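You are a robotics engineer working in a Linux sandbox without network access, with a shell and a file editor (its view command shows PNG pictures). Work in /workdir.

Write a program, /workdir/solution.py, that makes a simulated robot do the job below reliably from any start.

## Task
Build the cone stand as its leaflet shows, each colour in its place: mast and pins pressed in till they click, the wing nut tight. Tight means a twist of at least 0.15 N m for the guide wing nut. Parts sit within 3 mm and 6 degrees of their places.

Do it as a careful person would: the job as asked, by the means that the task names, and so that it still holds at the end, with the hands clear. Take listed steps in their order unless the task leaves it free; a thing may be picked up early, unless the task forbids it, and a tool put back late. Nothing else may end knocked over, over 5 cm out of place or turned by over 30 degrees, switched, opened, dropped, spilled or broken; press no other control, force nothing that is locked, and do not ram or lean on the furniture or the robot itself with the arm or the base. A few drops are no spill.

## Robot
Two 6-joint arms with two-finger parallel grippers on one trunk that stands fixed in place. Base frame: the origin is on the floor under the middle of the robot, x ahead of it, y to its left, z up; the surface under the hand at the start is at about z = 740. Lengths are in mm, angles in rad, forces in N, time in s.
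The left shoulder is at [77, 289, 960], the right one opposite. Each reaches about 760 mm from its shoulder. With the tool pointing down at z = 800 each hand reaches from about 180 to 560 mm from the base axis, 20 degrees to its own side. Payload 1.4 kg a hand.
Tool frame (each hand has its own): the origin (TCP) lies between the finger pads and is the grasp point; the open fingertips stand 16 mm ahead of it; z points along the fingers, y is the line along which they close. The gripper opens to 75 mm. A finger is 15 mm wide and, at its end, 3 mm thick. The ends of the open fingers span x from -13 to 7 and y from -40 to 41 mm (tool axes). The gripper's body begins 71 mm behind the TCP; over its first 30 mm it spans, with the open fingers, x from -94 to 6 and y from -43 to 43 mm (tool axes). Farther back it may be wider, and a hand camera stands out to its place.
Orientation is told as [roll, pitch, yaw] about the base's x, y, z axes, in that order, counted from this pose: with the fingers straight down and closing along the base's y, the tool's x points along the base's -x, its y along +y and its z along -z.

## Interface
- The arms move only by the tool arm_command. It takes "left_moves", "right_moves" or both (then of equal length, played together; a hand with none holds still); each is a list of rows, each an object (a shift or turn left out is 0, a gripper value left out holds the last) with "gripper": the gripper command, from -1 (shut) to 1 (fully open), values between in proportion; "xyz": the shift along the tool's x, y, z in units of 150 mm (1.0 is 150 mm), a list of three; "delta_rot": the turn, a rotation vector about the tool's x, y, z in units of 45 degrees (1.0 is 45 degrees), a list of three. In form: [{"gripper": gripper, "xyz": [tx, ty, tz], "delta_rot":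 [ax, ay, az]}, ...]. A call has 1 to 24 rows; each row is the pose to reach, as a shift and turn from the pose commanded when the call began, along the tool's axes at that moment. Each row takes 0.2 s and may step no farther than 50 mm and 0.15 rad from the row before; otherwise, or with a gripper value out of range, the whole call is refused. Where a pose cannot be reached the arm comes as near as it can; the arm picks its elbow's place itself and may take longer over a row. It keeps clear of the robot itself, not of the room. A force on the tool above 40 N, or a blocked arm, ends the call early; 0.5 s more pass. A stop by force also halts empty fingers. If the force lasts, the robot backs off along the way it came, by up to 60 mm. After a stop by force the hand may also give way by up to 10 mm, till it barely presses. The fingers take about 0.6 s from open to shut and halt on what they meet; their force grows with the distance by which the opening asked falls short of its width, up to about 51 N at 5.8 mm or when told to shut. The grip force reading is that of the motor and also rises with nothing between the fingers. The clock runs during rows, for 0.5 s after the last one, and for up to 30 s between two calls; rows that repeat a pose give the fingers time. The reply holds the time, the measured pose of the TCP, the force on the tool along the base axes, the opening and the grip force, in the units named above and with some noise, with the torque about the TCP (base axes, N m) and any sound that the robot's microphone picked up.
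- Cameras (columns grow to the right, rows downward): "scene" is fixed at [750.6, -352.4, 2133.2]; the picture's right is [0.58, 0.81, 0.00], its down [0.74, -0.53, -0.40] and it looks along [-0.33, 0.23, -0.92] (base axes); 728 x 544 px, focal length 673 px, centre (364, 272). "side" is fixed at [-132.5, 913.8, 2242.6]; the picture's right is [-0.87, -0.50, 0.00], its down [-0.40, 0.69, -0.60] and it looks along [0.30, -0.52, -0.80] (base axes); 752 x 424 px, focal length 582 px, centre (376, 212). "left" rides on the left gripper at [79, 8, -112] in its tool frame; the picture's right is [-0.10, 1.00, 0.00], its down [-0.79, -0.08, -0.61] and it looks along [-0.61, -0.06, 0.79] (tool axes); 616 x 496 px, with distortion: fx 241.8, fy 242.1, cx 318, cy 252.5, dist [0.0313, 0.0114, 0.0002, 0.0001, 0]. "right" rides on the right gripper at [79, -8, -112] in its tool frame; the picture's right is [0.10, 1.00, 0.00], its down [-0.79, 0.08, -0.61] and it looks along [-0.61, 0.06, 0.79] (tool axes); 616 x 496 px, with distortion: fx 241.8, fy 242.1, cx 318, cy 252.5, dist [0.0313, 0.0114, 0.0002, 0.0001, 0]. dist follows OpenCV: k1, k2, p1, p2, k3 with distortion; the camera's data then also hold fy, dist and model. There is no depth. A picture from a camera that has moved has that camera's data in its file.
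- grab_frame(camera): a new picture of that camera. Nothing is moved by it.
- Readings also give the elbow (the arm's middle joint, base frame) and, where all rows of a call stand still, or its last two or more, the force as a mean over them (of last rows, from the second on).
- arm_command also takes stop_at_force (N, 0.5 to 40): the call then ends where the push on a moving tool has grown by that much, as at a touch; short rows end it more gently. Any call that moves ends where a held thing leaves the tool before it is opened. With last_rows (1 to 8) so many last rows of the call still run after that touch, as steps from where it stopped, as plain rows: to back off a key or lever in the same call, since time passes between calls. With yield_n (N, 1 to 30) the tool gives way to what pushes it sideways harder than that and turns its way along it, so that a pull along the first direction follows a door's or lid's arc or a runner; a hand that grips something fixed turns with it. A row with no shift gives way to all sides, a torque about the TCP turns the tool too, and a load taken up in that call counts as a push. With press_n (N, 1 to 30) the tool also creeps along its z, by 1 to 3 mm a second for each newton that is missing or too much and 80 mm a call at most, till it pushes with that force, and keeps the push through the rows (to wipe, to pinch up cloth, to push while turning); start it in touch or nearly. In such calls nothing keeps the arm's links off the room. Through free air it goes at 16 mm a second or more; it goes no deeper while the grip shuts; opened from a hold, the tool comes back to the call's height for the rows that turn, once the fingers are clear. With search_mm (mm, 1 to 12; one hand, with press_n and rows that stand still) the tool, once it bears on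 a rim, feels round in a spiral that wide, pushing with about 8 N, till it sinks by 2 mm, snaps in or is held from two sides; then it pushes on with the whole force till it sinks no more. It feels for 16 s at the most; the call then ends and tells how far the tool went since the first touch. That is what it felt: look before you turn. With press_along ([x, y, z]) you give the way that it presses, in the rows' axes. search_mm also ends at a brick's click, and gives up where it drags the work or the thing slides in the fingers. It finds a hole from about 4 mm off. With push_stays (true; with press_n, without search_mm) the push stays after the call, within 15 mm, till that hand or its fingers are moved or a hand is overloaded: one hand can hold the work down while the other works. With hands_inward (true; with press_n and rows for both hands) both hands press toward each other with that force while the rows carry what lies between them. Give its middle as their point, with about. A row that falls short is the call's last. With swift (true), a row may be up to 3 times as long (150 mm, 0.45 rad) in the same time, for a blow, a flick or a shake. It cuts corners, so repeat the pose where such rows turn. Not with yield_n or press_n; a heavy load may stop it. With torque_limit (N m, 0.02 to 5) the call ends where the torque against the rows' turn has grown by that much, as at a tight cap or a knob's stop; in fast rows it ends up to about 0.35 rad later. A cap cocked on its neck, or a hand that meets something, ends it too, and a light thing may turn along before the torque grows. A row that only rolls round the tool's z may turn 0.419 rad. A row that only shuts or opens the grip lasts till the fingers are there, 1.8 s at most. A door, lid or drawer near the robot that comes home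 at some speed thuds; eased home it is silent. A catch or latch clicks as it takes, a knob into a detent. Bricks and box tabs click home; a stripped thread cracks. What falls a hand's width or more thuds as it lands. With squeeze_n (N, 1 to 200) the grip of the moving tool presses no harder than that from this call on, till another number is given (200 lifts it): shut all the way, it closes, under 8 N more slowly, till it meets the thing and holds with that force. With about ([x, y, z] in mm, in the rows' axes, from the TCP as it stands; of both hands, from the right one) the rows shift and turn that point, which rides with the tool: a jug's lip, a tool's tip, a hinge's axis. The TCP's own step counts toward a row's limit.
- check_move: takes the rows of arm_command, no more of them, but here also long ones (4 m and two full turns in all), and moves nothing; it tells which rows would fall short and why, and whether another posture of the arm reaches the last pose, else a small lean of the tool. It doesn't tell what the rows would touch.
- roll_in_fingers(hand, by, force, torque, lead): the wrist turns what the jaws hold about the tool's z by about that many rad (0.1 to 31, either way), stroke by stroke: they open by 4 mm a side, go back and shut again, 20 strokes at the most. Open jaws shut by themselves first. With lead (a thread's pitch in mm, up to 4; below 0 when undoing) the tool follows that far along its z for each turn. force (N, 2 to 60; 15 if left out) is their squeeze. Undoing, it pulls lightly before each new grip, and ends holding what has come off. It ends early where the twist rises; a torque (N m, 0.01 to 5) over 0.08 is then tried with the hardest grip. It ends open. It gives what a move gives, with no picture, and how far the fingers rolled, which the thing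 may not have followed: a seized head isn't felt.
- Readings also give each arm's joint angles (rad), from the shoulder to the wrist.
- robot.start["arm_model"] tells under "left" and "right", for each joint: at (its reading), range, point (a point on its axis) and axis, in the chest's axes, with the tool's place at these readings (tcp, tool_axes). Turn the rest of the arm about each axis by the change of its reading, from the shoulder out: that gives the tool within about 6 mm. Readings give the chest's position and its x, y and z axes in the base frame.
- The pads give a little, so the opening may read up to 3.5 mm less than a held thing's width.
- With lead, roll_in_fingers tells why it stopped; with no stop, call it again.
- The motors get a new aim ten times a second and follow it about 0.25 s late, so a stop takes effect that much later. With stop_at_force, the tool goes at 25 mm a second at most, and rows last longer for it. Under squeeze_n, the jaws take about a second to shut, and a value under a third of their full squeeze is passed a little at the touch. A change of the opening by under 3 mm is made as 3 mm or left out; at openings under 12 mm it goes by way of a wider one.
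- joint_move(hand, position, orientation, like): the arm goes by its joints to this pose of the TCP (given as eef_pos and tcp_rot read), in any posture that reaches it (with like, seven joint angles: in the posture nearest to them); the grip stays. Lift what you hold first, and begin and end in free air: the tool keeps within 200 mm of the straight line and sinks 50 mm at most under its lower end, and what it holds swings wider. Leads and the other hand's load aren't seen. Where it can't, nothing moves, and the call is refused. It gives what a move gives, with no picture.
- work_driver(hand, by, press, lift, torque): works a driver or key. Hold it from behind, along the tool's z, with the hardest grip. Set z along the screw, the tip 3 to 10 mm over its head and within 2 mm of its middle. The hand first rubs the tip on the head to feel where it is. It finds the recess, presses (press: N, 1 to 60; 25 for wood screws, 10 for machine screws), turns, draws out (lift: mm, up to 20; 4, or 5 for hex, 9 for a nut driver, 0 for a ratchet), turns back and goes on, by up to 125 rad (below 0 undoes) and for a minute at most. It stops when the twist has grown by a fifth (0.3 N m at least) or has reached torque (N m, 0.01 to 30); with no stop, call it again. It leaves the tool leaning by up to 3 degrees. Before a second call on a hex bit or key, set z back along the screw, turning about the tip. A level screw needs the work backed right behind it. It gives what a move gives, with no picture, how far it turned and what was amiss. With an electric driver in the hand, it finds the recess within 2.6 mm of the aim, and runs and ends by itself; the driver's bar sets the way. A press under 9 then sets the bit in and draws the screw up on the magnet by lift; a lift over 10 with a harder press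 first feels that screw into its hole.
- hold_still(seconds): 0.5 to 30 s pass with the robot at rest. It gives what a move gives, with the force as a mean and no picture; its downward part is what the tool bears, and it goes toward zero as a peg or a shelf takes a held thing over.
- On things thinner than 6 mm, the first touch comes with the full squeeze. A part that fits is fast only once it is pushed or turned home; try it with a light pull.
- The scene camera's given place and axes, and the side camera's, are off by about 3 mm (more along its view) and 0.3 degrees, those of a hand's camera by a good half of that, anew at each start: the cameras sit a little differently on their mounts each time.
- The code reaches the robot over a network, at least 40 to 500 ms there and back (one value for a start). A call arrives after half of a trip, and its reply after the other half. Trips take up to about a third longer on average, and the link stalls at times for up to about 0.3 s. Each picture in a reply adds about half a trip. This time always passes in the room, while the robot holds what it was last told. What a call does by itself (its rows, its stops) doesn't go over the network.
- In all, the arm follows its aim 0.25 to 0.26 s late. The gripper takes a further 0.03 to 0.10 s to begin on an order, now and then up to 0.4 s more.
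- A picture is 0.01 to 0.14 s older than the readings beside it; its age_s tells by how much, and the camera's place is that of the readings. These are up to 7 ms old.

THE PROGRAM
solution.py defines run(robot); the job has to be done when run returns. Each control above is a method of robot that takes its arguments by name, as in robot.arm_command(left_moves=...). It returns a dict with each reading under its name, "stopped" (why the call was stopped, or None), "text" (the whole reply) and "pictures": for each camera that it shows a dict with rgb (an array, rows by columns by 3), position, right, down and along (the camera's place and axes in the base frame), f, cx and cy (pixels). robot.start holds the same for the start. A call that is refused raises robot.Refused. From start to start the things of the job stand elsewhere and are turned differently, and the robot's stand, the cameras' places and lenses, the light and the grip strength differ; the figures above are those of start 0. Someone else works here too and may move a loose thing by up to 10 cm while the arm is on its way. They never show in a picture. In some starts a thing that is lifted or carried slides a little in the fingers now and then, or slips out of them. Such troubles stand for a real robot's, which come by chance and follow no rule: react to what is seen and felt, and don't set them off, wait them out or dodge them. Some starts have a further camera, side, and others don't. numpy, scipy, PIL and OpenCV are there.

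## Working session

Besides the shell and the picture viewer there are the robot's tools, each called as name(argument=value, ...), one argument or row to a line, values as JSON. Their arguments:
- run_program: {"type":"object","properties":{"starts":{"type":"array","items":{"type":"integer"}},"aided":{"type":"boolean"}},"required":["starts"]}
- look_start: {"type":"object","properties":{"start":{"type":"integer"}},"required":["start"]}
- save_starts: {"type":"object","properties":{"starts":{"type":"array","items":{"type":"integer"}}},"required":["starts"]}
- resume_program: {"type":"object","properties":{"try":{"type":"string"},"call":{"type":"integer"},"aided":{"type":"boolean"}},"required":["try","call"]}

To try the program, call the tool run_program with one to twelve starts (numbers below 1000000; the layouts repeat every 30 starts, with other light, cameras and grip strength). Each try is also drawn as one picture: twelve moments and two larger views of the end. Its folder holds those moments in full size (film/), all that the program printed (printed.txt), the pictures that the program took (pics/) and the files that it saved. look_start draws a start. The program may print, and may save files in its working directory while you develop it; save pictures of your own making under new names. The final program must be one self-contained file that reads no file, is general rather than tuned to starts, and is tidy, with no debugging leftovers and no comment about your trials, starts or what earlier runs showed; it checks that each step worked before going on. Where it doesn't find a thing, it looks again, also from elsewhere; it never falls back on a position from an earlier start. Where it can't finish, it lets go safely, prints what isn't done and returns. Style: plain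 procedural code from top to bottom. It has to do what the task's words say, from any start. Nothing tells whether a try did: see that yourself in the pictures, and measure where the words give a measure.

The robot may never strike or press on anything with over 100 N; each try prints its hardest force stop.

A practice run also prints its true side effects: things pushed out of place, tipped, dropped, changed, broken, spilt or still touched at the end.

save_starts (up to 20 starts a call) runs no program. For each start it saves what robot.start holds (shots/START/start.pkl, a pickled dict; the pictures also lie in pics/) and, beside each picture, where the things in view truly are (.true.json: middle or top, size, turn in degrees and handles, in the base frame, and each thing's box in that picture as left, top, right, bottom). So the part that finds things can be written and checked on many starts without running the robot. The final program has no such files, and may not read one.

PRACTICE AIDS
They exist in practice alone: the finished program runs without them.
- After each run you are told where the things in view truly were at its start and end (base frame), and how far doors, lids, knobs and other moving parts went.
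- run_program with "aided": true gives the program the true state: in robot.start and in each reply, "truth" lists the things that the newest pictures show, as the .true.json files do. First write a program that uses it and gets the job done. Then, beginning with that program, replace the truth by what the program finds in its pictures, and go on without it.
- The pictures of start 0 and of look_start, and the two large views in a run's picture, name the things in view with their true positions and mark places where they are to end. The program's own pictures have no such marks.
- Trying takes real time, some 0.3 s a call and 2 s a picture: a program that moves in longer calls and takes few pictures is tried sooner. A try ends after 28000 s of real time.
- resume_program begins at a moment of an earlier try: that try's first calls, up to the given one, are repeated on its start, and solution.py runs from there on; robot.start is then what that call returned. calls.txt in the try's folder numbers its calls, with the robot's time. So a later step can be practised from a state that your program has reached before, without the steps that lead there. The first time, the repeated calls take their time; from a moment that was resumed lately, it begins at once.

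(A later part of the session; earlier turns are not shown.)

```bash
cd /workdir && cat src/a_geometry.py src/b_shapes.py
```

```text
"""Builds the cone stand: mast, collar, pins, dishes, pads, holders, cones, guide, washer and wing nut.

Every part has a small model of its edges. Pictures are fitted to these models in one filter, which also learns
how far each arm truly lies from its readings. Lengths are in mm, angles in rad, poses are 4 x 4 matrices.
"""
import re

import cv2
import numpy as np
from scipy.sparse.csgraph import dijkstra
from scipy.spatial import cKDTree
from scipy.spatial.transform import Rotation

X, Y, Z = 0, 1, 2
DEG = np.pi / 180
TABLE = 740.0
SIDE = {'left': 1.0, 'right': -1.0}
SHOULDER = {'left': (60.0, 300.0, 960.0), 'right': (60.0, -300.0, 960.0)}
OTHER = {'left': 'right', 'right': 'left'}
JOINT_LOW = np.array([-2.583, -1.535, 0.035, -1.535, 0.035, -2.059])
JOINT_HIGH = np.array([3.019, 2.059, 3.054, 1.535, 3.106, 2.059])


class Record:
    """A bundle of named values."""

    def __init__(self, **fields):
        self.__dict__.update(fields)


class Trouble(Exception):
    """A step did not work out."""


world = Record()


# ---------------------------------------------------------------- poses and arm kinematics

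def unit(v):
    return v / np.maximum(np.linalg.norm(v, axis=-1, keepdims=True), 1e-9)


def shift(x=0.0, y=0.0, z=0.0):
    x, y, z = np.broadcast_arrays(x, y, z)
    T = np.zeros(x.shape + (4, 4)) + np.eye(4)
    T[..., X, 3], T[..., Y, 3], T[..., Z, 3] = x, y, z
    return T


def turn(axis, angle):
    i, j = (axis + 1) % 3, (axis + 2) % 3
    T = np.zeros(np.shape(angle) + (4, 4)) + np.eye(4)
    T[..., i, i] = T[..., j, j] = np.cos(angle)
    T[..., j, i] = np.sin(angle)
    T[..., i, j] = -np.sin(angle)
    return T


def inverse(T):
    out = np.zeros(T.shape)
    out[..., :3, :3] = np.swapaxes(T[..., :3, :3], -1, -2)
    out[..., :3, 3] = -(out[..., :3, :3] @ T[..., :3, 3:])[..., 0]
    out[..., 3, 3] = 1
    return out


def apply(T, points):
    """Points (n x 3) moved by one pose or by each of many."""
    return points @ np.swapaxes(T[..., :3, :3], -1, -2) + T[..., None, :3, 3]


def step_pose(step):
    """The pose for a shift and a rotation vector."""
    T = shift(step[..., 0], step[..., 1], step[..., 2])
    T[..., :3, :3] = Rotation.from_rotvec(step[..., 3:]).as_matrix()
    return T


def pose_step(T):
    return np.concatenate([T[..., :3, 3], Rotation.from_matrix(T[..., :3, :3]).as_rotvec()], -1)


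def blend(A, B, shares):
    """Poses on the straight way from A to B."""
    return A @ step_pose(np.multiply.outer(shares, pose_step(inverse(A) @ B)))


def carry_over(T):
    """Turns a small step of a frame into the step of a frame that sits at T in it."""
    R = T[:3, :3].T
    return np.block([[R, R @ np.cross(T[:3, 3], np.eye(3))], [np.zeros((3, 3)), R]])


def tool_pose(place, yaw=0.0, pitch=0.0):
    """Fingers down, pitched forward and then turned about the vertical."""
    return shift(*place) @ turn(Z, yaw) @ turn(Y, np.pi - pitch)


def links(hand, q, shoulder=np.eye(4)):
    """The frames of the six links and of the tool."""
    s = SIDE[hand]
    frames = [shoulder @ turn(Z, -s * q[..., 0])]
    for offset, axis, angle in (((20, 0, 0), Y, q[..., 1]), ((0, 0, 264), Y, q[..., 2]), ((-60, 0, 245), Y, q[..., 3]),
                                ((0, 0, 74), X, -s * q[..., 4]), ((0, 0, 0), Y, q[..., 5]),
                                ((44, -s * 166.3, 0), X, s * np.pi / 2)):
        T = turn(axis, angle)
        T[..., :3, 3] = offset
        frames.append(frames[-1] @ T)
    return frames


def solve_joints(hand, T):
    """Joint angles for tool poses given in the shoulder's frame, NaN where the arm is too short."""
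    s = SIDE[hand]
    wrist = T[..., :3, 3] - 166.3 * T[..., :3, Z] - 44 * T[..., :3, X]
    yaw = np.arctan2(wrist[..., Y], wrist[..., X])
    R = turn(Z, -yaw) @ T
    bend = np.arccos(np.clip(-s * R[..., Y, Z], -1, 1))
    pitch = np.arctan2(R[..., X, Z], R[..., Z, Z])
    R = turn(X, s * bend) @ turn(Y, -pitch) @ R
    out = np.hypot(wrist[..., X], wrist[..., Y]) - 20 - 74 * np.sin(pitch)
    up = wrist[..., Z] - 74 * np.cos(pitch)
    forearm = np.hypot(60, 245)
    cosine = (out ** 2 + up ** 2 - 264 ** 2 - forearm ** 2) / (2 * 264 * forearm)
    fold = np.arccos(np.where(abs(cosine) <= 1, cosine, np.nan))
    shoulder = np.arctan2(out, up) - np.arctan2(forearm * np.sin(fold), 264 + forearm * cosine)
    elbow = fold + np.arctan2(60, 245)
    tilt = (pitch - shoulder - elbow + np.pi) % (2 * np.pi) - np.pi
    return np.stack([-s * yaw, shoulder, elbow, tilt, bend, np.arctan2(-R[..., Z, X], R[..., X, X])], -1)


def joint_room(q):
    """How far the joints stay from their limits and the arm from being stretched out."""
    room = np.minimum(np.minimum(q - JOINT_LOW, JOINT_HIGH - q).min(-1), 0.4 * (q[..., 2] - 0.35))
    return np.nan_to_num(room, nan=-1.0)


def joint_axes(hand, frames):
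    axes = ((0, 0, -SIDE[hand]), (0, 1, 0), (0, 1, 0), (0, 1, 0), (-SIDE[hand], 0, 0), (0, 1, 0))
    return np.stack([T[..., :3, :3] @ axis for T, axis in zip(frames, axes)], -2)


def jacobian(hand, q):
    """The tool's shift and turn, in the shoulder's axes, per radian of each joint."""
    frames = links(hand, q)
    axes = joint_axes(hand, frames)
    levers = np.stack([frames[6][..., :3, 3] - T[..., :3, 3] for T in frames[:6]], -2)
    return np.swapaxes(np.concatenate([np.cross(axes, levers), axes], -1), -1, -2)


def weight_torques(hand, q):
    """The torque of the arm's own weight on each joint, in N m."""
    frames = links(hand, q)
    axes = joint_axes(hand, frames)
    torques = np.zeros(q.shape)
    for link, mass, centre in ((1, 1.4, (0, 0, 132)), (2, 1.0, (-55, 0, 120)), (3, 0.45, (0, 0, 60)), (4, 0.4, (0, 0, 0)),
                               (6, 0.65, (-42, 0, -85))):
        place = frames[link][..., :3, :3] @ centre + frames[link][..., :3, 3]
        for j in range(1, min(link + 1, 6)):
            lever = place - frames[j][..., :3, 3]
            torques[..., j] += 9.8e-3 * mass * (axes[..., j, Y] * lever[..., X] - axes[..., j, X] * lever[..., Y])
    return torques


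# ---------------------------------------------------------------- shapes
# An edge sample is (point, step along the edge, normal of one face, normal of the other face).
# A solid is convex: rows of (outward normal, offset), with its corner points beside it.

def line(a, b, normal, other_normal):
    count = int(np.clip(np.linalg.norm(b - a) / 1.5, 3, 50))
    points = a + np.outer((np.arange(count) + 0.5) / count, b - a)
    return np.hstack([points, np.tile(np.r_[(b - a) / count, normal, other_normal], (count, 1))])


def round_about(count):
    angles = np.arange(count) * 2 * np.pi / count
    return np.c_[np.cos(angles), np.sin(angles), 0 * angles]


def circle(radius, z, facing, outward, slope=0.0):
    out = round_about(int(np.clip(4 * radius, 16, 72)))
    along = np.cross((0, 0, 1), out) * 2 * np.pi * radius / len(out)
    return np.hstack([radius * out + (0, 0, z), along, 0 * out + (0, 0, facing), unit(outward * out + (0, 0, slope))])


def piece(edges=(), solids=(), cones=(), paint=()):
    """Paint is a list of (colour, points on the surface with their normals)."""
    return Record(edges=list(edges), solids=list(solids), cones=list(cones), paint=list(paint))


def prism(outline, y0, y1, colour, hidden=()):
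    """An anticlockwise convex outline in (x, z), drawn out along y. Sides listed as hidden have no edges."""
    corners = np.insert(np.array(outline, float), 1, 0, axis=1)
    following = np.roll(corners, -1, 0)
    normals = unit(np.cross((0, 1, 0), following - corners))
    near, far, across = np.array([0, y0, 0.0]), np.array([0, y1, 0.0]), np.array([0, 1.0, 0])
    edges, spots = [], []
    for i, (a, b) in enumerate(zip(corners, following)):
        if i in hidden:
            continue
        edges += [line(a + near, b + near, normals[i], -across), line(a + far, b + far, normals[i], across)]
        if (i - 1) % len(corners) not in hidden:
            edges.append(line(a + near, a + far, normals[i], normals[i - 1]))
        for u in shares(np.linalg.norm(b - a)):
            spots += [np.r_[a + u * (b - a) + near + v * (far - near), normals[i]] for v in shares(y1 - y0)]
        for u in shares(np.linalg.norm(b - a)):
            inner = 0.6 * (a + u * (b - a)) + 0.4 * corners.mean(0)
            spots += [np.r_[inner + near, -across], np.r_[inner + far, across]]
    planes = np.vstack([np.c_[normals, np.sum(normals * corners, 1)], [0, 1, 0, y1], [0, -1, 0, -y0]])
    return piece(edges, [(planes, np.vstack([corners + near, corners + far]))], paint=[(colour, np.array(spots))])


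def shares(length):
    count = int(np.clip(np.sqrt(length / 3), 1, 8))
    return (np.arange(count) + 0.5) / count


def box(x, y, z, colour, hidden=()):
    """Its sides count 0 to 3: bottom, +x, top, -x."""
    return prism([(x[0], z[0]), (x[1], z[0]), (x[1], z[1]), (x[0], z[1])], y[0], y[1], colour, hidden)


def cone(z0, r0, z1, r1, colour, bore=0.0, rims=(-1, 1)):
    slope = (r0 - r1) / (z1 - z0)
    out = round_about(12)
    normals = unit(out + (0, 0, slope))
    planes = np.vstack([np.c_[normals, np.sum(normals * (0.98 * r0 * out + (0, 0, z0)), 1)], [0, 0, 1, z1], [0, 0, -1, -z0]])
    ends = [(z, r, facing) for z, r, facing in ((z0, r0, -1), (z1, r1, 1)) if facing in rims]
    spots = [np.c_[(r0 + u * (r1 - r0)) * out + (0, 0, z0 + u * (z1 - z0)), normals] for u in shares(z1 - z0)]
    spots += [np.c_[(bore + u * (r - bore)) * out + (0, 0, z), 0 * out + (0, 0, facing)]
              for z, r, facing in ends if r - bore > 2 for u in shares(r - bore)]
    return piece([circle(r, z, facing, 1, slope) for z, r, facing in ends],
                 [(planes, np.vstack([r0 * out + (0, 0, z0), r1 * out + (0, 0, z1)]))], [(z0, r0, z1, r1)],
                 [(colour, np.vstack(spots))])


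def round_hole(radius, z, facing=1):
    return piece([circle(radius, z, facing, 0, facing)])


def square_hole(half, z, facing=1):
    corners = np.array([(half, half, z), (-half, half, z), (-half, -half, z), (half, -half, z)])
    return piece([line(corners[i - 1], corners[i], (0, 0, facing), (0, 0, facing)) for i in range(4)])


def moved(T, part):
    R = T[:3, :3].T
    edges = [np.hstack([apply(T, e[:, :3]), e[:, 3:6] @ R, e[:, 6:9] @ R, e[:, 9:] @ R]) for e in part.edges]
    solids = [(np.c_[p[:, :3] @ R, p[:, 3] + p[:, :3] @ R @ T[:3, 3]], apply(T, c)) for p, c in part.solids]
    return piece(edges, solids, paint=[(colour, np.c_[apply(T, s[:, :3]), s[:, 3:] @ R]) for colour, s in part.paint])


def bulk(part):
    """The part only as something that is in the way."""
    return piece(solids=part.solids)


UPRIGHT, UPSIDE_DOWN, LYING, TIPPED = np.eye(4), turn(X, np.pi), turn(X, np.pi / 2), turn(X, 115 * DEG)


def model(*parts, rests=(UPRIGHT,), layings=None, repeats=1, deck=None):
    """Rests are the ways it can lie, layings those in which it is put down, each with those into which it may tip.
    It looks the same so many times in a turn (0: always). Things may lie on its deck."""
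    solids = [solid for part in parts for solid in part.solids]
    corners = np.vstack([c for _, c in solids])
    paint = {}
    for colour, spots in (entry for part in parts for entry in part.paint):
        buried = np.any([(spots[:, :3] @ p[:, :3].T - p[:, 3] + spots[:, 3:] @ p[:, :3].T * 0.3).max(1) < 0 for p, _ in solids], 0)
        paint[colour] = np.vstack([paint.get(colour, np.zeros((0, 6))), spots[~buried]])
    edges = np.vstack([np.zeros((0, 12))] + [e for part in parts for e in part.edges])
    cones = np.array([c for part in parts for c in part.cones]).reshape(-1, 4)
    skin = [corners, edges[::3, :3]]
    skin += [(r0 + u * (r1 - r0)) * round_about(8) + (0, 0, z0 + u * (z1 - z0))
             for z0, r0, z1, r1 in cones for u in np.arange(8, z1 - z0, 8) / (z1 - z0)]
    skin = np.vstack(skin)
    skin = skin[np.sort(np.unique(np.round(skin / 5), axis=0, return_index=True)[1])]
    middle = (corners.min(0) + corners.max(0)) / 2
    return Record(edges=edges, cones=cones, paint=paint, solids=solids, skin=skin, middle=middle,
                  planes=np.vstack([p for p, _ in solids]), firsts=np.cumsum([0] + [len(p) for p, _ in solids[:-1]]),
                  radius=np.linalg.norm(corners - middle, axis=1).max(), rests=rests, repeats=repeats, deck=deck,
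                  layings=layings or [rests[:1]])


PIN_PLACES = (95.0, 0.0, -95.0)
CONE_COLOURS = ('gold', 'blue', 'white')
SOCKET = (75.0, 0.0, 45.0)
MAST_LENGTH = 215.0
TENON_TOP = MAST_LENGTH + 11.7
STUD_TOP = TENON_TOP + 9.5
PIN_TOP = 86.0
WING = [(5.5, 1.8), (17.4, 8.2), (17.3, 17.0), (14.0, 18.4), (10.0, 16.5), (5.5, 4.0)]
FINGER_BACK = [(6, 3.3, 15.5), (6, 7.3, -11), (6, 21.0, -45)]
FINGER_EDGE = [(-3, 0.3, 15.5), (-22, 1.0, -4), (-45, 2.0, -28)]


def spool(colour):
    return model(cone(10, 31.3, 107, 21.6, colour, bore=16), cone(107, 15, 115, 14.7, 'cream', bore=13, rims=(1,)),
                 round_hole(12.3, 115), bulk(cone(0, 27, 10, 27, 'cream')), rests=(UPRIGHT, turn(X, 95.7 * DEG)), repeats=0)


def bands(colour, heights):
    """Spots of paint round the mast, which tell where it ends."""
    return piece(paint=[(colour, np.vstack([np.c_[5 * round_about(4) + (0, 0, z), round_about(4)] for z in heights]))])


def mast_parts(*shafts):
    """Each shaft is a stretch of the wooden part, with its hidden sides."""
    return (*[box((-4.95, 4.95), (-4.95, 4.95), z, 'cream', hidden) for z, hidden in shafts],
            box((-3.4, 3.4), (-3.4, 3.4), (MAST_LENGTH, TENON_TOP), 'steel', hidden=(0,)),
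            cone(TENON_TOP, 2.4, STUD_TOP, 2.4, 'steel', rims=(1,)), bands('cream', (2, 5, MAST_LENGTH - 5, MAST_LENGTH - 2)),
            bands('not cream', (-5, -2, MAST_LENGTH + 2, MAST_LENGTH + 5)))


def halo(half_x, half_y, z):
    """Spots round a metal part that are not of it, so that the edge of something larger is not taken for it."""
    ring = round_about(16) * (half_x, half_y, 0) + (0, 0, z)
    return piece(paint=[('not steel', np.vstack([np.c_[ring, 0 * ring + (0, 0, facing)] for facing in (1, -1)]))])


def finger():
    edges = [line(np.array(a, float), np.array(b, float), (1, 0, 0), (0, 0, -1))
             for track in (FINGER_BACK, FINGER_EDGE, [FINGER_BACK[0], FINGER_EDGE[0]]) for a, b in zip(track, track[1:])]
    return model(piece(edges), bulk(box((0, 1), (2, 3), (0, 1), 'black')))


def table():
    """Counted from its near left corner."""
    corner, up = np.zeros(3), (0, 0, 1)
    spots = [(u, -9, 0, *up) for u in np.arange(20, 800, 40)] + [(9, -u, 0, *up) for u in np.arange(20, 800, 40)]
    return model(piece([line(corner, np.array(end), up, up) for end in ((830.0, 0, 0), (0, -830.0, 0))], paint=[('table', np.array(spots))]),
                 bulk(box((0, 830), (-1300, 0), (-30, 0), 'table')))


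MODELS = {
    'table': table(),
    'leaflet': model(prism([(0, 0), (3, -2), (161, 256), (158, 258)], -205, 205, 'paper'),
                     bulk(prism([(0, 0), (190, 0), (150, 240)], -205, 205, 'paper'))),
    'board': model(box((-150, 150), (-105, 105), (0, 8), 'wood'), box((120, 150), (-100, 100), (8, 22), 'wood', hidden=(0,)),
                   *[bulk(moved(shift(-30, y), cone(8, 8, 23, 8, 'wood'))) for y in (-72, 0, 72)],
                   bulk(moved(shift(-110), cone(8, 4, 22, 3, 'wood'))), deck=(150, 105, 8)),
    'rack': model(*[box((-57, 57), (y - 5, y + 5), (0, 12), 'wood') for y in (-75, 0, 75)],
                  *[box((37, 49), y, (0, 12), 'wood') for y in ((-70, -5), (5, 70))], deck=(57, 80, 12)),
    'base': model(box((-40, 40), (-145, 145), (0, 20), 'base'), box((40, 100), (-40, 40), (0, 10), 'base', hidden=(3,)),
                  box((63, 87), (-12, 12), (10, 45), 'base'), moved(shift(75), square_hole(5.2, 45)),
                  *[moved(shift(0, y), round_hole(3.1, 20)) for y in PIN_PLACES], deck=(40, 145, 20)),
    'mast': model(*mast_parts(((0, MAST_LENGTH), ())), rests=(LYING,), repeats=4),
    'mast ends': model(*mast_parts(((0, 18), (2,)), ((MAST_LENGTH - 8, MAST_LENGTH), (0,)))),
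    'collar': model(box((-13, 13), (-13, 13), (0, 14), 'black'), square_hole(5.5, 14), square_hole(5.5, 0, -1),
                    rests=(UPRIGHT, LYING), layings=[[UPRIGHT], [LYING]], repeats=4),
    'pin': model(cone(0, 9, 8, 9, 'steel', bore=3), cone(8, 2.9, PIN_TOP - 1, 2.9, 'steel', rims=(1,)),
                 bulk(cone(-12, 2.9, 0, 2.9, 'steel')), rests=(turn(X, 94 * DEG),), repeats=0),
    'dish': model(round_hole(43, 9), cone(4, 8.7, 16, 8.7, 'cream', bore=3.2, rims=(1,)), round_hole(3.2, 16),
                  piece(paint=cone(0, 36, 4, 36, 'cream', bore=9).paint), bulk(cone(0, 36, 4, 39, 'cream')),
                  *[bulk(moved(turn(Z, a), box((37, 42), (-17, 17), (4, 9), 'cream'))) for a in np.arange(8) * np.pi / 4],
                  rests=(UPRIGHT, turn(X, 170 * DEG)), repeats=0),
    'pad': model(cone(0, 27.7, 6, 27.7, 'red', bore=9.85), round_hole(9.85, 6), round_hole(9.85, 0, -1), repeats=0),
    'holder': model(cone(0, 22.5, 45.5, 17.5, 'green', bore=3.4, rims=(-1,)), cone(45.5, 17.5, 50, 14.1, 'green', bore=3.4, rims=(1,)),
                    round_hole(3.4, 50), round_hole(3.4, 0, -1),
                    rests=(UPRIGHT, turn(X, 97 * DEG), UPSIDE_DOWN), repeats=0),
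    'gold': spool('gold'), 'blue': spool('blue'), 'white': spool('white'),
    'guide': model(box((-82, -68), (-108, 108), (0, 8), 'cream'), box((-68, -10), (-6, 6), (0, 8), 'cream', hidden=(1, 3)),
                   box((-10, 10), (-10, 10), (0, 12), 'cream'), square_hole(3.65, 12), square_hole(3.65, 0, -1),
                   *[moved(shift(-75, y), round_hole(4.7, 8)) for y in PIN_PLACES]),
    'washer': model(cone(0, 9, 2, 9, 'brass', bore=3, rims=(1,)), round_hole(3, 2), repeats=0),
    'nut': model(cone(0, 7.1, 8.2, 7.1, 'chrome', bore=3.1), round_hole(3.1, 0, -1), round_hole(3.1, 8.2),
                 *[moved(turn(Z, a), prism(WING, -2.25, 2.25, 'chrome', hidden=(5,))) for a in (0, np.pi)],
                 halo(23, 15, 0), moved(shift(z=10) @ LYING, halo(24, 17, 0)), repeats=2,
                 layings=[[UPRIGHT], [LYING, TIPPED]],
                 rests=(LYING, UPRIGHT, TIPPED, UPSIDE_DOWN, *LYING @ turn(Z, np.array([-16, -8, 8, 16]) * DEG))),
    'finger': finger(),
    'trunk': model(bulk(box((-80, 160), (-427, 427), (795, 856), 'black')), bulk(box((-90, -5), (-42, 42), (850, 1900), 'black'))),
    'neighbours': model(bulk(box((20, 900), (12, 400), (0, 295), 'paper'))),
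}


# ---------------------------------------------------------------- the arms as balls (x, y, z, radius)

def row_of_balls(a, b, radius, count):
    return np.c_[np.linspace(a, b, count), np.full(count, radius)]


def finger_balls():
    rows = []
    for z, radius in ((14.3, 1.7), (10, 2), (5, 2.4), (-1, 2.8), (-8, 3.3), (-16, 4.3), (-26, 6), (-38, 8), (-52, 10)):
        far = np.interp(z, (-48, -40, -28, 16), (-90, -60, -45, -3)) + radius
        y = np.interp(z, (-48, -11, 16), (22.5, 7.4, 3.4)) - radius
        rows.append(row_of_balls((6 - radius, y, z), (far, y, z), radius, int(np.ceil((6 - far) / (2.4 * radius)))))
    return np.vstack(rows)


FINGER_BALLS = finger_balls()
HAND_BALLS = np.vstack([row_of_balls((-82, y, -75), (-6, y, -75), 14, 5) for y in (-30, -10, 10, 30)]
                       + [row_of_balls((-44, 0, -105), (-44, 0, -185), 34, 4), [(-84, 0, -98, 22)],
                          row_of_balls((-5, -4, -122), (62, -7, -122), 8, 7), row_of_balls((82, -18, -122), (82, 2, -122), 17, 3)])
COLUMN = np.outer((-90, -45, 0), (0, 0, 1.0))
LINK_BALLS = {1: row_of_balls((0, 0, 60), (0, 0, 264), 44, 5),
              2: np.vstack([[(-30, 0, 10, 52)], row_of_balls((-60, 0, 50), (-60, 0, 200), 44, 4), [(-60, 0, 245, 52)]]),
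              3: np.array([(-35, 0, 35, 42), (-55, 0, 74, 38), (-82, 0, 74, 38)], float)}


def hand_balls(hand, opening):
    """The fingers, then the rest of the hand, in the tool's frame."""
    one = FINGER_BALLS + (0, opening / 2, 0, 0)
    return np.vstack([one, one * (1, -1, 1, 1), HAND_BALLS * (1, -SIDE[hand], 1, 1)])


def arm_balls(frames):
    """Centres and radii of the balls that stand for the links."""
    return (np.concatenate([apply(frames[link], balls[:, :3]) for link, balls in LINK_BALLS.items()], -2),
            np.concatenate([balls[:, 3] for balls in LINK_BALLS.values()]))
```

```bash
cd /workdir && cat src/d_motion.py src/f_grasp.py
```

```text
# ---------------------------------------------------------------- room to move

def gaps_to(thing, centres, radii):
    """The gap between a thing and each ball."""
    shape = thing.model
    local = apply(inverse(pose(thing)), centres)
    gaps = np.linalg.norm(local - shape.middle, axis=-1) - shape.radius
    near = gaps - radii < 40
    gaps[near] = np.maximum.reduceat(local[near] @ shape.planes[:, :3].T - shape.planes[:, 3], shape.firsts, 1).min(1)
    return gaps - radii


def hand_gaps(arm, tools, opening, skip=(), other=True, berth=5.0):
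    """The room round the hand and arm at each of these reachable tool poses. All but the fingers get a berth."""
    balls = hand_balls(arm.hand, opening)
    balls[2 * len(FINGER_BALLS):, 3] += berth
    frames = true_links(arm, joints_at(arm, tools))
    hand, (centres, radii) = apply(tools, balls[:, :3]), arm_balls(frames)
    own = np.concatenate([apply(frames[0], COLUMN), apply(frames[1], LINK_BALLS[1][:, :3])], 1)
    gaps = (np.linalg.norm(hand[:, ::-3, None] - own[:, None], axis=3).min(2) - balls[::-3, 3]).min(1) - 62
    return np.minimum(gaps, ball_gaps(arm, np.concatenate([hand, centres], 1), np.r_[balls[:, 3], radii + berth], skip, other))


def ball_gaps(arm, centres, radii, skip=(), other=True):
    gaps = np.full(len(centres), 40.0)
    low, high = centres.min((0, 1)) - 100, centres.max((0, 1)) + 100
    for thing in known():
        middle = apply(pose(thing), thing.model.middle[None])[0]
        if thing not in skip and np.linalg.norm(np.clip(middle, low, high) - middle) < thing.model.radius:
            gaps = np.minimum(gaps, gaps_to(thing, centres, radii).min(1))
    if other:
        others, sizes = robot_balls(world.arms[OTHER[arm.hand]])
        for centre, size in zip(others, sizes):
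            if (centre > low).all() and (centre < high).all():
                gaps = np.minimum(gaps, (np.linalg.norm(centres - centre, axis=2) - radii).min(1) - size - 8)
    return gaps


def path_gaps(arm, joints):
    """The room round the arm and what it holds at each of these true joint angles."""
    tools = true_links(arm, joints)[6] @ arm.tool.local
    load = arm.load
    gaps = hand_gaps(arm, tools, arm.opening, (load,))
    if load:
        gaps = np.minimum(gaps, ball_gaps(arm, apply(tools @ load.local, load.model.skin), 0.0, (load,)))
    return gaps


def reach_room(arm, tools):
    return joint_room(readings_for(arm, joints_at(arm, tools)))


def between(arm, a, b, step, turn_step):
    """Joint angles from a to b, so many that the tool and wrist step no farther than given."""
    tools = links(arm.hand, np.linspace(a, b, 13))[6]
    steps = pose_step(inverse(tools[:-1]) @ tools[1:])
    count = 12 * max(np.linalg.norm(steps[:, :3], axis=1).max() / step, np.linalg.norm(steps[:, 3:], axis=1).max() / turn_step)
    return np.linspace(a, b, int(max(count, abs(b - a).max() / turn_step)) + 2)[1:]


def route(arm, goal, margin=18.0):
    """Corners, as true joint angles, of a free way to the goal. Close to its ends less room will do."""
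    start = true_joints(arm, arm.q)
    ends = np.array([start, goal])
    end_tools, end_gaps = links(arm.hand, ends)[6], path_gaps(arm, ends)

    def free(a, b):
        joints = between(arm, a, b, 14, 0.07)
        apart = inverse(end_tools)[:, None] @ links(arm.hand, joints)[6]
        distances = np.linalg.norm(apart[..., :3, 3], axis=-1) + 40 * np.linalg.norm(apart[..., :3, :3] - np.eye(3), axis=(2, 3))
        return (path_gaps(arm, joints) > np.minimum(margin, (end_gaps[:, None] - 2 + 0.15 * distances).min(0))).all()

    def exits(end, tool):
        count = 50
        rises = world.random.uniform((-150, -60, 0), (40, 60, 220), (count, 3)) * np.linspace(0.25, 1.2, count)[:, None]
        rises[:4] = (0, 0, 40), (0, 0, 90), (-30, 0, 150), -80 * tool[:3, Z]
        pitches = world.random.uniform(0, 0.6, count) * (np.arange(count) >= 4)
        joints = np.vstack([np.r_[end[0], PARKED[1:]], solve_joints(arm.hand, shift(*rises.T) @ tool @ turn(Y, -pitches))])
        joints = joints[joint_room(joints) > 0.03]
        return joints[path_gaps(arm, joints) > margin / 2][:20]

    if free(start, goal):
        return [goal]
    nodes = np.vstack([ends, exits(start, end_tools[0]), exits(goal, end_tools[1])])
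    lengths = np.linalg.norm(nodes[:, None] - nodes, axis=2) + 0.3
    lengths[0, 1] = lengths[1, 0] = np.inf
    cleared, failures = np.zeros(lengths.shape, bool), np.zeros(len(nodes))
    for _ in range(120):
        distances, previous = dijkstra(lengths + ~cleared * (failures[:, None] + failures), indices=1, return_predecessors=True)
        if np.isinf(distances[0]):
            break
        way = [0]
        while way[-1] != 1:
            way.append(previous[way[-1]])
        for i, j in zip(way, way[1:]):
            if not (cleared[i, j] or free(nodes[i], nodes[j])):
                lengths[i, j] = lengths[j, i] = np.inf
                failures[[i, j]] += 0.3
                break
            cleared[i, j] = cleared[j, i] = True
        else:
            return list(nodes[way[1:]])
    return None


# ---------------------------------------------------------------- moving

FRICTION = np.array([[0.26, 0.1, 0.1, 0.3, 0.36, 0.28], [0, 0.065, 0.045, 0.15, 0, 0]]) * DEG  # idle, and per N m of load
STIFFNESS = np.array([80.0, 80, 80, 10, 10, 10])  # N m per rad
PARKED = np.array([-1.4, -0.5, 1.75, 1.0, np.pi / 2, 0.0])


def in_short_steps(arm, commands):
    """Steps that are too long for one row are halved."""
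    chain = np.vstack([arm.q + arm.lead, commands])
    tools = links(arm.hand, chain)[6]
    steps = pose_step(inverse(tools[:-1]) @ tools[1:])
    long = (np.linalg.norm(steps[:, :3], axis=1) > 48) | (np.linalg.norm(steps[:, 3:], axis=1) > 0.145)
    return np.insert(commands, np.flatnonzero(long), (chain[:-1] + chain[1:])[long] / 2, 0)


def rows_for(arm, commands, opening=None):
    """The rows of a call for these joint angles."""
    steps = pose_step(inverse(links(arm.hand, arm.q + arm.lead)[6]) @ links(arm.hand, commands)[6])
    rows = [{'xyz': (step[:3] / 150).tolist(), 'delta_rot': (step[3:] / (np.pi / 4)).tolist()} for step in steps]
    if opening is not None:
        rows[0]['gripper'] = float(np.clip(opening / 37.5 - 1, -1, 1))
    return rows


def lose(thing, why):
    thing.last_seen, thing.misses = pose(thing)[:3, 3], 2
    thing.local = thing.parent = None
    for arm in world.arms.values():
        arm.load = None if arm.load is thing else arm.load
    raise Trouble(f'the {thing.kind} {why}')


def command(arm, commands, opening=None, **options):
    """One call. The lead is how far the command lies beyond the readings."""
    commands = in_short_steps(arm, commands)
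    try:
        reply = note(world.robot.arm_command(**{arm.hand + '_moves': rows_for(arm, commands, opening)}, **options))
    except world.robot.Refused as refusal:
        raise Trouble(f'a move of the {arm.hand} arm was refused ({refusal})')
    world.clicks += 'snap' in reply['text'] or 'click' in reply['text']
    short = re.search(r'out of reach.*?row (\d+)', reply['text'])
    last = min(int(short.group(1)), len(commands)) - 1 if short else -1
    arm.lead = np.zeros(6) if reply['stopped'] else np.clip(commands[last], JOINT_LOW, JOINT_HIGH) - arm.q
    reply['stopped'] = reply['stopped'] or bool(short)
    if arm.load and arm.opening < 0.4 * arm.width:
        lose(arm.load, 'has left the fingers')
    return reply


def bearing(arm, q, force):
    """How far each soft joint must be commanded ahead for the gripped point to push straight down with that force."""
    lever = links(arm.hand, q)[6][:3, :3] @ arm.grip_point
    return jacobian(arm.hand, q).T @ np.r_[0, 0, -force, np.cross(lever, (0, 0, -force))] / 1000 / STIFFNESS


def play(arm, joints, opening=None, touching=False, force=0.0, **options):
    """Leads the arm through true joint angles, a row each, making up for friction and play. Ends at a stop.
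    In free air, most of what the arm then falls short by is put down to its droop."""
    for part in np.array_split(joints, 1 + (len(joints) - 1) // 20):
        before, slack, commands = true_joints(arm, arm.q), arm.slack, []
        frictions = FRICTION[0] + FRICTION[1] * abs(weight_torques(arm.hand, part))
        lead = arm.lead
        for wanted, reading, friction in zip(part, readings_for(arm, part), frictions):
            lead = np.clip(lead + 3 * (wanted - before), -friction, friction)
            slack = np.clip(slack + (wanted - before) / (0.1 * DEG), -1, 1)
            commands.append(reading + lead + arm.errors[2] * (slack - arm.slack) + bearing(arm, reading, force))
            before = wanted
        reply = command(arm, np.array(commands), opening, **options)
        if reply['stopped']:
            break
        if not touching:
            arm.lead = 0.7 * lead + 0.3 * arm.lead
    return reply


def push(arm, force, drop=0.0):
    """Pushes straight down from where the tool is, or from so much lower."""
    goal = arm.q + np.linalg.solve(jacobian(arm.hand, arm.q), (0, 0, -drop, 0, 0, 0)) + bearing(arm, arm.q, force)
    return command(arm, np.vstack([between(arm, arm.q + arm.lead, goal, 12, 0.05), goal, goal]))


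def travel(arm, goal, opening=None):
    """Goes through free air to true joint angles."""
    for _ in range(3):
        corners = None if np.isnan(goal).any() else route(arm, goal) or route(arm, goal, 12) or route(arm, goal, 7)
        if corners is None:
            raise Trouble(f'no free way for the {arm.hand} arm')
        legs = [between(arm, a, b, 36, 0.11) for a, b in zip([true_joints(arm, arm.q)] + corners, corners)]
        if not play(arm, np.vstack([np.vstack([leg, leg[-1]]) for leg in legs]), opening)['stopped']:
            return
    raise Trouble(f'the {arm.hand} arm is held up')


def glide(arm, T, step=10.0, **options):
    """Moves the tool straight to T."""
    here = pose(arm.tool)
    way = pose_step(inverse(here) @ T)
    count = int(max(np.linalg.norm(way[:3]) / step, np.linalg.norm(way[3:]) / (0.006 * step))) + 1
    joints = joints_at(arm, blend(here, T, np.arange(1, count + 1) / count))
    if joint_room(joints).min() < -0.04:
        raise Trouble(f'the {arm.hand} arm cannot reach')
    return play(arm, np.vstack([joints, joints[-1]]), **options)


def settle(arm, T, point, slack, tries=4):
    """Glides to T again and again till a point of the tool is within the slack, given along the base's axes."""
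    for _ in range(tries):
        off = apply(pose(arm.tool), point[None])[0] - apply(T, point[None])[0]
        log('      off', off)
        if np.linalg.norm(off / slack) < 1:
            return True
        glide(arm, T, 5)
    return False


def fold(arm, swing=-0.35):
    """Folds the arm up, swung outward at least so far."""
    if arm.q[0] > swing + 0.1 or abs(arm.q - PARKED)[1:].max() > 0.2:
        travel(arm, np.r_[swing, PARKED[1:]])


def make_way(arm):
    fold(world.arms[OTHER[arm.hand]])


# ---------------------------------------------------------------- looking

def sight_lines_free(eyes, points, arm):
    """For each eye, the share of the points that neither a thing nor this arm hides."""
    starts, ends = np.repeat(eyes, len(points), 0), np.tile(points, (len(eyes), 1))
    hidden = np.any([hidden_by(thing, starts, ends, 0.5) for thing in known()], 0)
    rays = ends - starts
    for centre, radius in zip(*robot_balls(arm)):
        nearest = np.clip(np.sum(rays * (centre - starts), 1) / np.sum(rays * rays, 1), 0, 1)
        hidden |= np.linalg.norm(starts + nearest[:, None] * rays - centre, axis=1) < radius
    return 1 - hidden.reshape(len(eyes), -1).mean(1)


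def view_poses(arm, point, distances, pitches):
    """Tool poses from which the hand's camera has the point in the clear part of its picture."""
    yaws, pitches, distances, rises = (a.ravel() for a in np.meshgrid(np.arange(0, 360, 15) * DEG, np.array(pitches) * DEG,
                                                                    distances, (0.25, 0.6)))
    seen = apply(world.cameras[arm.hand].local, unit(np.c_[0 * rises, -rises, 1 + 0 * rises]) * distances[:, None])
    tools = tool_pose(point, yaws, pitches) @ shift(*-seen.T)
    return tools[reach_room(arm, tools) > 0.08]


def look_at(arm, point, distance=200.0, unlike=(), steep=1.0):
    """Takes a picture of the place from a free spot, if it can from another direction than the given ones."""
    tools = view_poses(arm, point, distance * np.array([1, 1.25, 1.6]), (-15, 0, 15, 30, 45, 60))
    if not len(tools):
        return None
    eyes = (tools @ world.cameras[arm.hand].local)[:, :3, 3]
    sights = unit(eyes - point)
    joints = joints_at(arm, tools)
    costs = (np.linalg.norm(eyes - point, axis=1) / distance + 1.5 * abs(steep - sights[:, Z]) + 0.15 * abs(joints - arm.q).max(1)
             - 2 * sight_lines_free(eyes, point + 12 * round_about(4) + (0, 0, 25 * (steep == 1)), world.arms[OTHER[arm.hand]]))
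    for direction in unlike:
        costs += 3 * np.maximum(abs(sights @ direction) - 0.5, 0) ** 2 + 6 * np.maximum(sights @ direction - 0.85, 0)
    order = np.argsort(costs)[:200]
    for i in order[path_gaps(arm, joints[order]) > 25][:4]:
        if route(arm, joints[i]):
            travel(arm, joints[i])
            picture, = photograph(arm.hand)
            aim_roughly(picture)
            picture.direction = sights[i]
            return picture
    return None


# ---------------------------------------------------------------- ways to hold the parts

def grips(points, pitches, ahead, width, spare, yaws=(0,), best=20, cost=0.0):
    """Grips on points of the part that lie so far ahead of the TCP. Rows of (tool pose, ahead, width, opening, cost)."""
    return [(tool_pose(point, yaw * DEG, pitch * DEG) @ shift(-0.1 * ahead, 0, -ahead), ahead, width, width + 2 * spare,
             cost + abs(pitch - best) / 100 + 0.03 * i)
            for i, point in enumerate(points) for yaw in yaws for pitch in pitches]


def spins(count):
    return turn(Z, np.arange(count) * 2 * np.pi / count)


def handling(holds, alike, squeeze, lift, entry, leeway=2.0, picks=None, press=0.0, slack=0.8):
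    """Alike are the turns that leave the part the same, picks those by which a grip may be turned to pick it up.
    Lift frees the part from its peg, entry is how far it slides into its place, and press the force that it may need there."""
    poses, aheads, widths, openings, costs = map(np.array, zip(*holds))
    return Record(poses=poses, aheads=aheads, widths=widths, openings=openings, costs=costs, alike=alike, squeeze=squeeze, lift=lift,
                  entry=entry, leeway=leeway, picks=alike if picks is None else picks, press=press, slack=slack)


STEEP = range(-30, 66, 5)
FLIPPED = shift(z=14) @ UPSIDE_DOWN
SPOOL = handling(grips([(0, 0, 92)], range(-30, 96, 5), 2, 47, 12), spins(24), 20, 15, 70)
HANDLING = {
    'mast': handling(grips([(0, 0, z) for z in (85, 100, 115, 135, 150)], range(45, 96, 5), 7, 10, 9, best=60), spins(4), 200, 45, 35,
                     picks=np.vstack([spins(4) @ turn(Z, roll * DEG) for roll in (0, -8, 8, -16, 16)]), press=30),
    'collar': handling(grips([(0, 0, 9)], range(0, 101, 5), 10, 26, 8, best=45), spins(4), 12, 15, 45,
                       picks=np.vstack([way @ spins(4) @ turn(Z, off * DEG) for way in (UPRIGHT, FLIPPED) for off in (0, -14, 14)])),
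    'pin': handling(grips([(0, 0, 42), (0, 0, 60)], range(-30, 91, 5), 3, 5.8, 10), spins(24), 200, 25, 12, press=30),
    'dish': handling(grips([(0, 0, 12.5)], STEEP, 11, 17.4, 9), spins(24), 30, 15, 78),
    'pad': handling(grips([(0, 0, 3)], STEEP, 6, 53, 7), spins(24), 8, 15, 75, leeway=1.2),
    'holder': handling(grips([(0, 0, 38)], range(-30, 121, 5), 5, 36.6, 10), spins(24), 25, 15, 62),
    'gold': SPOOL, 'blue': SPOOL, 'white': SPOOL,
    'guide': handling(grips([(0, 0, 8)], STEEP, 9, 20, 8, yaws=(0, 180))
                      + grips([(-32, 0, 5), (-48, 0, 5)], STEEP, 10, 12, 8, yaws=(0, 180), cost=0.6), spins(1), 200, 25, 22),
    'washer': handling(grips([(0, 0, 2)], STEEP, 11, 18, 7), spins(24), 15, 15, 9, leeway=1.0),
    'nut': handling([grip for spare, cost in ((6, 0), (3.5, 0.5))
                     for grip in grips([(0, 0, 12)], range(-90, 161, 10), 9, 34.7, spare, (90,), 30, cost)], spins(2), 30, 15, 8),
}
TWIST = handling(grips([(0, 0, 12)], range(-90, 91, 10), 7, 34.7, 7, (90,), 0)
                 + grips([(0, 0, 5.5)], range(-90, 91, 10), 11, 14.2, 7, (0, -12, 12), 0, 0.4), spins(2), 200, 0, 0)
REACH_IN = 40.0
LET_GO = 8.0


def make_seat(kind, parent, local):
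    """A place for a part, with the turns that will do there and the moves for which the hand needs room."""
    how = HANDLING[kind]
    return Record(kind=kind, parent=parent, local=local, turn=UPRIGHT, turns=dict.fromkeys(SIDE, how.alike),
                  moves=shift(z=np.array([how.entry / 2, how.entry + 13])))


def seat_pose(seat):
    return pose(seat.parent) @ seat.local


def floor_lift(thing, T, tools, openings):
    """How far the tool must be raised for the fingertips to stay on the floor on which the thing lies at T."""
    underside = apply(T, thing.model.skin)[:, Z].min()
    lying = underside < floor_under(apply(T, thing.model.middle[None]), *known('rack'))[0] + 3
    tips = apply(tools, np.array([(-3, 0, 16), (6, 0, 16)]))[..., Z].min(-1) - abs(tools[..., Z, Y]) * (openings / 2 + 3.4)
    return lying * np.clip(underside + 0.8 - tips, 0, 10)


def holds_at(arm, thing, T, turns, moves, poses, openings, caution, press=0.0):
    """For each of these grips, the cost of holding the thing at T, turned in the best of these ways, and of moving it on."""
    if not len(turns):
        return Record(costs=np.full(len(poses), np.inf), turns=poses)
    kept = thing.local, thing.parent
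    thing.local, thing.parent = T, None
    openings = np.tile(openings, len(turns))
    tools = (T @ turns[:, None] @ poses).reshape(-1, 4, 4)
    tools = shift(z=floor_lift(thing, T, tools, openings)) @ tools
    way = np.stack([tools @ shift(z=-back) for back in (0, REACH_IN / 2, REACH_IN)]
                   + [shift(*T[:3, 3]) @ move @ shift(*-T[:3, 3]) @ tools for move in moves])
    room, slopes = reach_room(arm, way).min(0), abs(tools[:, Z, Y])
    gaps = np.where((room > 0.01 + 0.03 * caution) & (slopes < 0.55), 40.0, -10.0)
    for i, tried in enumerate(way):
        for opening in np.unique(openings):
            left = (gaps > 2 * caution - 2) & (openings == opening)
            if left.any():
                gaps[left] = np.minimum(gaps[left], hand_gaps(arm, tried[left], opening, (thing,) * (i > 2), False, 4 + 4 * caution))
    thing.local, thing.parent = kept
    joints = joints_at(arm, tools)
    bends = press / 1000 * np.linalg.norm(jacobian(arm.hand, joints)[:, Z] / STIFFNESS, axis=1)
    costs = (0.04 / (abs(room) + 0.03) + 1.5 / (np.maximum(gaps, 0) + 2) + 0.2 * abs(joints[:, 5]) + 2 * slopes
             + 6 * np.maximum(bends - 0.42, 0))
    costs = np.where(gaps > 2 * caution - 2, costs + world.variety * world.random.random(len(costs)), np.inf).reshape(len(turns), -1)
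    return Record(costs=costs.min(0), turns=turns[costs.argmin(0)])


def pick_holds(thing, T, caution):
    how = HANDLING[thing.kind]
    return {hand: holds_at(arm, thing, T, how.picks, [shift(z=how.lift)], how.poses, how.openings, caution)
            for hand, arm in world.arms.items()}


def seat_holds(thing, seat, caution):
    how = HANDLING[thing.kind]
    return {hand: holds_at(arm, thing, seat_pose(seat), seat.turns[hand], seat.moves, how.poses, how.widths + LET_GO, caution, how.press)
            for hand, arm in world.arms.items()}


def present_hold(arm, T, turns, moves, caution):
    """The cost of bringing the load to T as it truly sits in the fingers, and the turn that suits best, or None."""
    holds = holds_at(arm, arm.load, T, turns, moves, inverse(arm.load.local)[None], [arm.width + LET_GO], caution)
    return Record(cost=holds.costs[0], turn=holds.turns[0]) if np.isfinite(holds.costs[0]) else None


def best_hold(thing, here, there, how=None):
    """The cheapest hand and grip that will do at both places, or None."""
    how = how or HANDLING[thing.kind]
    choices = [(here[hand].costs + there[hand].costs + how.costs, hand) for hand in SIDE]
    costs, hand = min(choices, key=lambda choice: choice[0].min())
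    i = costs.argmin()
    if np.isfinite(costs[i]):
        return Record(cost=costs[i], thing=thing, arm=world.arms[hand], how=how, grip=i, pick=here[hand].turns[i])
    return None


def free_spots(thing):
    """Spots on the table where the thing could be put down, those with the most room for a hand first."""
    reach = min(thing.model.radius, 45)
    x, y = np.meshgrid(np.arange(230, 620, 15), np.arange(-480, 481, 15))
    spots = np.c_[x.ravel(), y.ravel(), np.full(x.size, TABLE + 6)]
    around = spots + (1.5 * reach + 10) * round_about(8)[:, None]
    floors = floor_under(around)
    spots[:, Z] = floors[0] + 6
    spots = spots[on_table(around).all(0) & (np.ptp(floors, axis=0) == 0) & (floors[0] < TABLE + 10)]
    others = [other for other in known() if other.kind != 'table' and other is not thing]
    skins = np.vstack([apply(pose(other), other.model.skin) for other in others])
    low, high = (cKDTree(skins[skins[:, Z] > TABLE + z]).query(spots + (0, 0, 1.5 * z))[0] for z in (10, 60))
    handy = 2 * np.minimum(low - reach, 45) + 0.5 * np.minimum(high, 200) - 0.2 * abs(np.hypot(spots[:, X] - 60, abs(spots[:, Y]) - 300) - 320)
    chosen = []
    for spot in spots[np.argsort(-handy)]:
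        if len(chosen) < 12 and all(np.linalg.norm(spot - other) > 70 for other in chosen):
            chosen.append(spot)
    return chosen


def resting_poses(thing, spot):
    """The ways to lay the thing on that spot. Each comes with the poses in which it may come to rest."""
    shape = thing.model
    for rests in shape.layings:
        for yaw in np.arange(0, 360 // (shape.repeats or 360) if rests[0] is UPRIGHT else 360, 30) * DEG:
            poses = [laid_down(thing, shift(*spot) @ turn(Z, yaw) @ rest @ shift(*-shape.middle)) for rest in rests]
            skin = apply(poses[0], shape.skin)
            if ball_gaps(None, skin[None], 0.0, (thing, *known('table', 'board')), other=False)[0] > 12 and on_table(skin).all():
                yield poses


def plan_stop(thing, first_leg, seat, caution):
    """A place on the table from which the thing can be taken to its seat, in one leg or else in two.
    first_leg tells the hold by which it gets to a place. Returns that hold and the place, or None."""
    there = seat_holds(thing, seat, caution)
    if not any(np.isfinite(holds.costs).any() for holds in there.values()):
        return None
    stops, plans = [], []
    for count, spot in enumerate(free_spots(thing)):
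        for poses in resting_poses(thing, spot):
            holds = [pick_holds(thing, T, caution) for T in poses]
            first, lasts = first_leg(poses[0], holds[0]), [best_hold(thing, here, there) for here in holds]
            last = sum(last.cost if last else 20 for last in lasts) / len(lasts)
            stops.append(Record(pose=poses[0], holds=holds[0], first=first, last=last))
            if first and lasts[0]:
                plans.append((first.cost + last, first, poses[0]))
        if plans and count >= 2 and min(plan[0] for plan in plans) < 10:
            break
    if not plans:
        plans = [(stop.first.cost + onward.last, stop.first, stop.pose) for stop in stops if stop.first
                 for onward in stops if onward.last < 20 and best_hold(thing, stop.holds, onward.holds)]
    return min(plans, key=lambda plan: plan[0])[1:] if plans else None


def plan_pick(things, seat):
    """The hold that takes one of the things to the seat or, if none does that, to a place from which one does.
    Less room is put up with only where there is no other way."""
    for caution in (1, 0.5, 0):
        there = seat_holds(things[0], seat, caution)
        heres = [pick_holds(thing, pose(thing), caution) for thing in things]
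        direct = [hold for hold in (best_hold(thing, here, there) for thing, here in zip(things, heres)) if hold]
        if direct:
            return min(direct, key=lambda hold: hold.cost)
        cheapest = [min(holds.costs.min() for holds in here.values()) for here in heres]
        thing, here = things[np.argmin(cheapest)], heres[np.argmin(cheapest)]
        if caution < 1 and np.isfinite(min(cheapest)):
            plan = plan_stop(thing, lambda T, holds: best_hold(thing, here, holds), seat, caution)
            if plan:
                return plan[0]
    raise Trouble(f'no way to take the {seat.kind} to its place')
```

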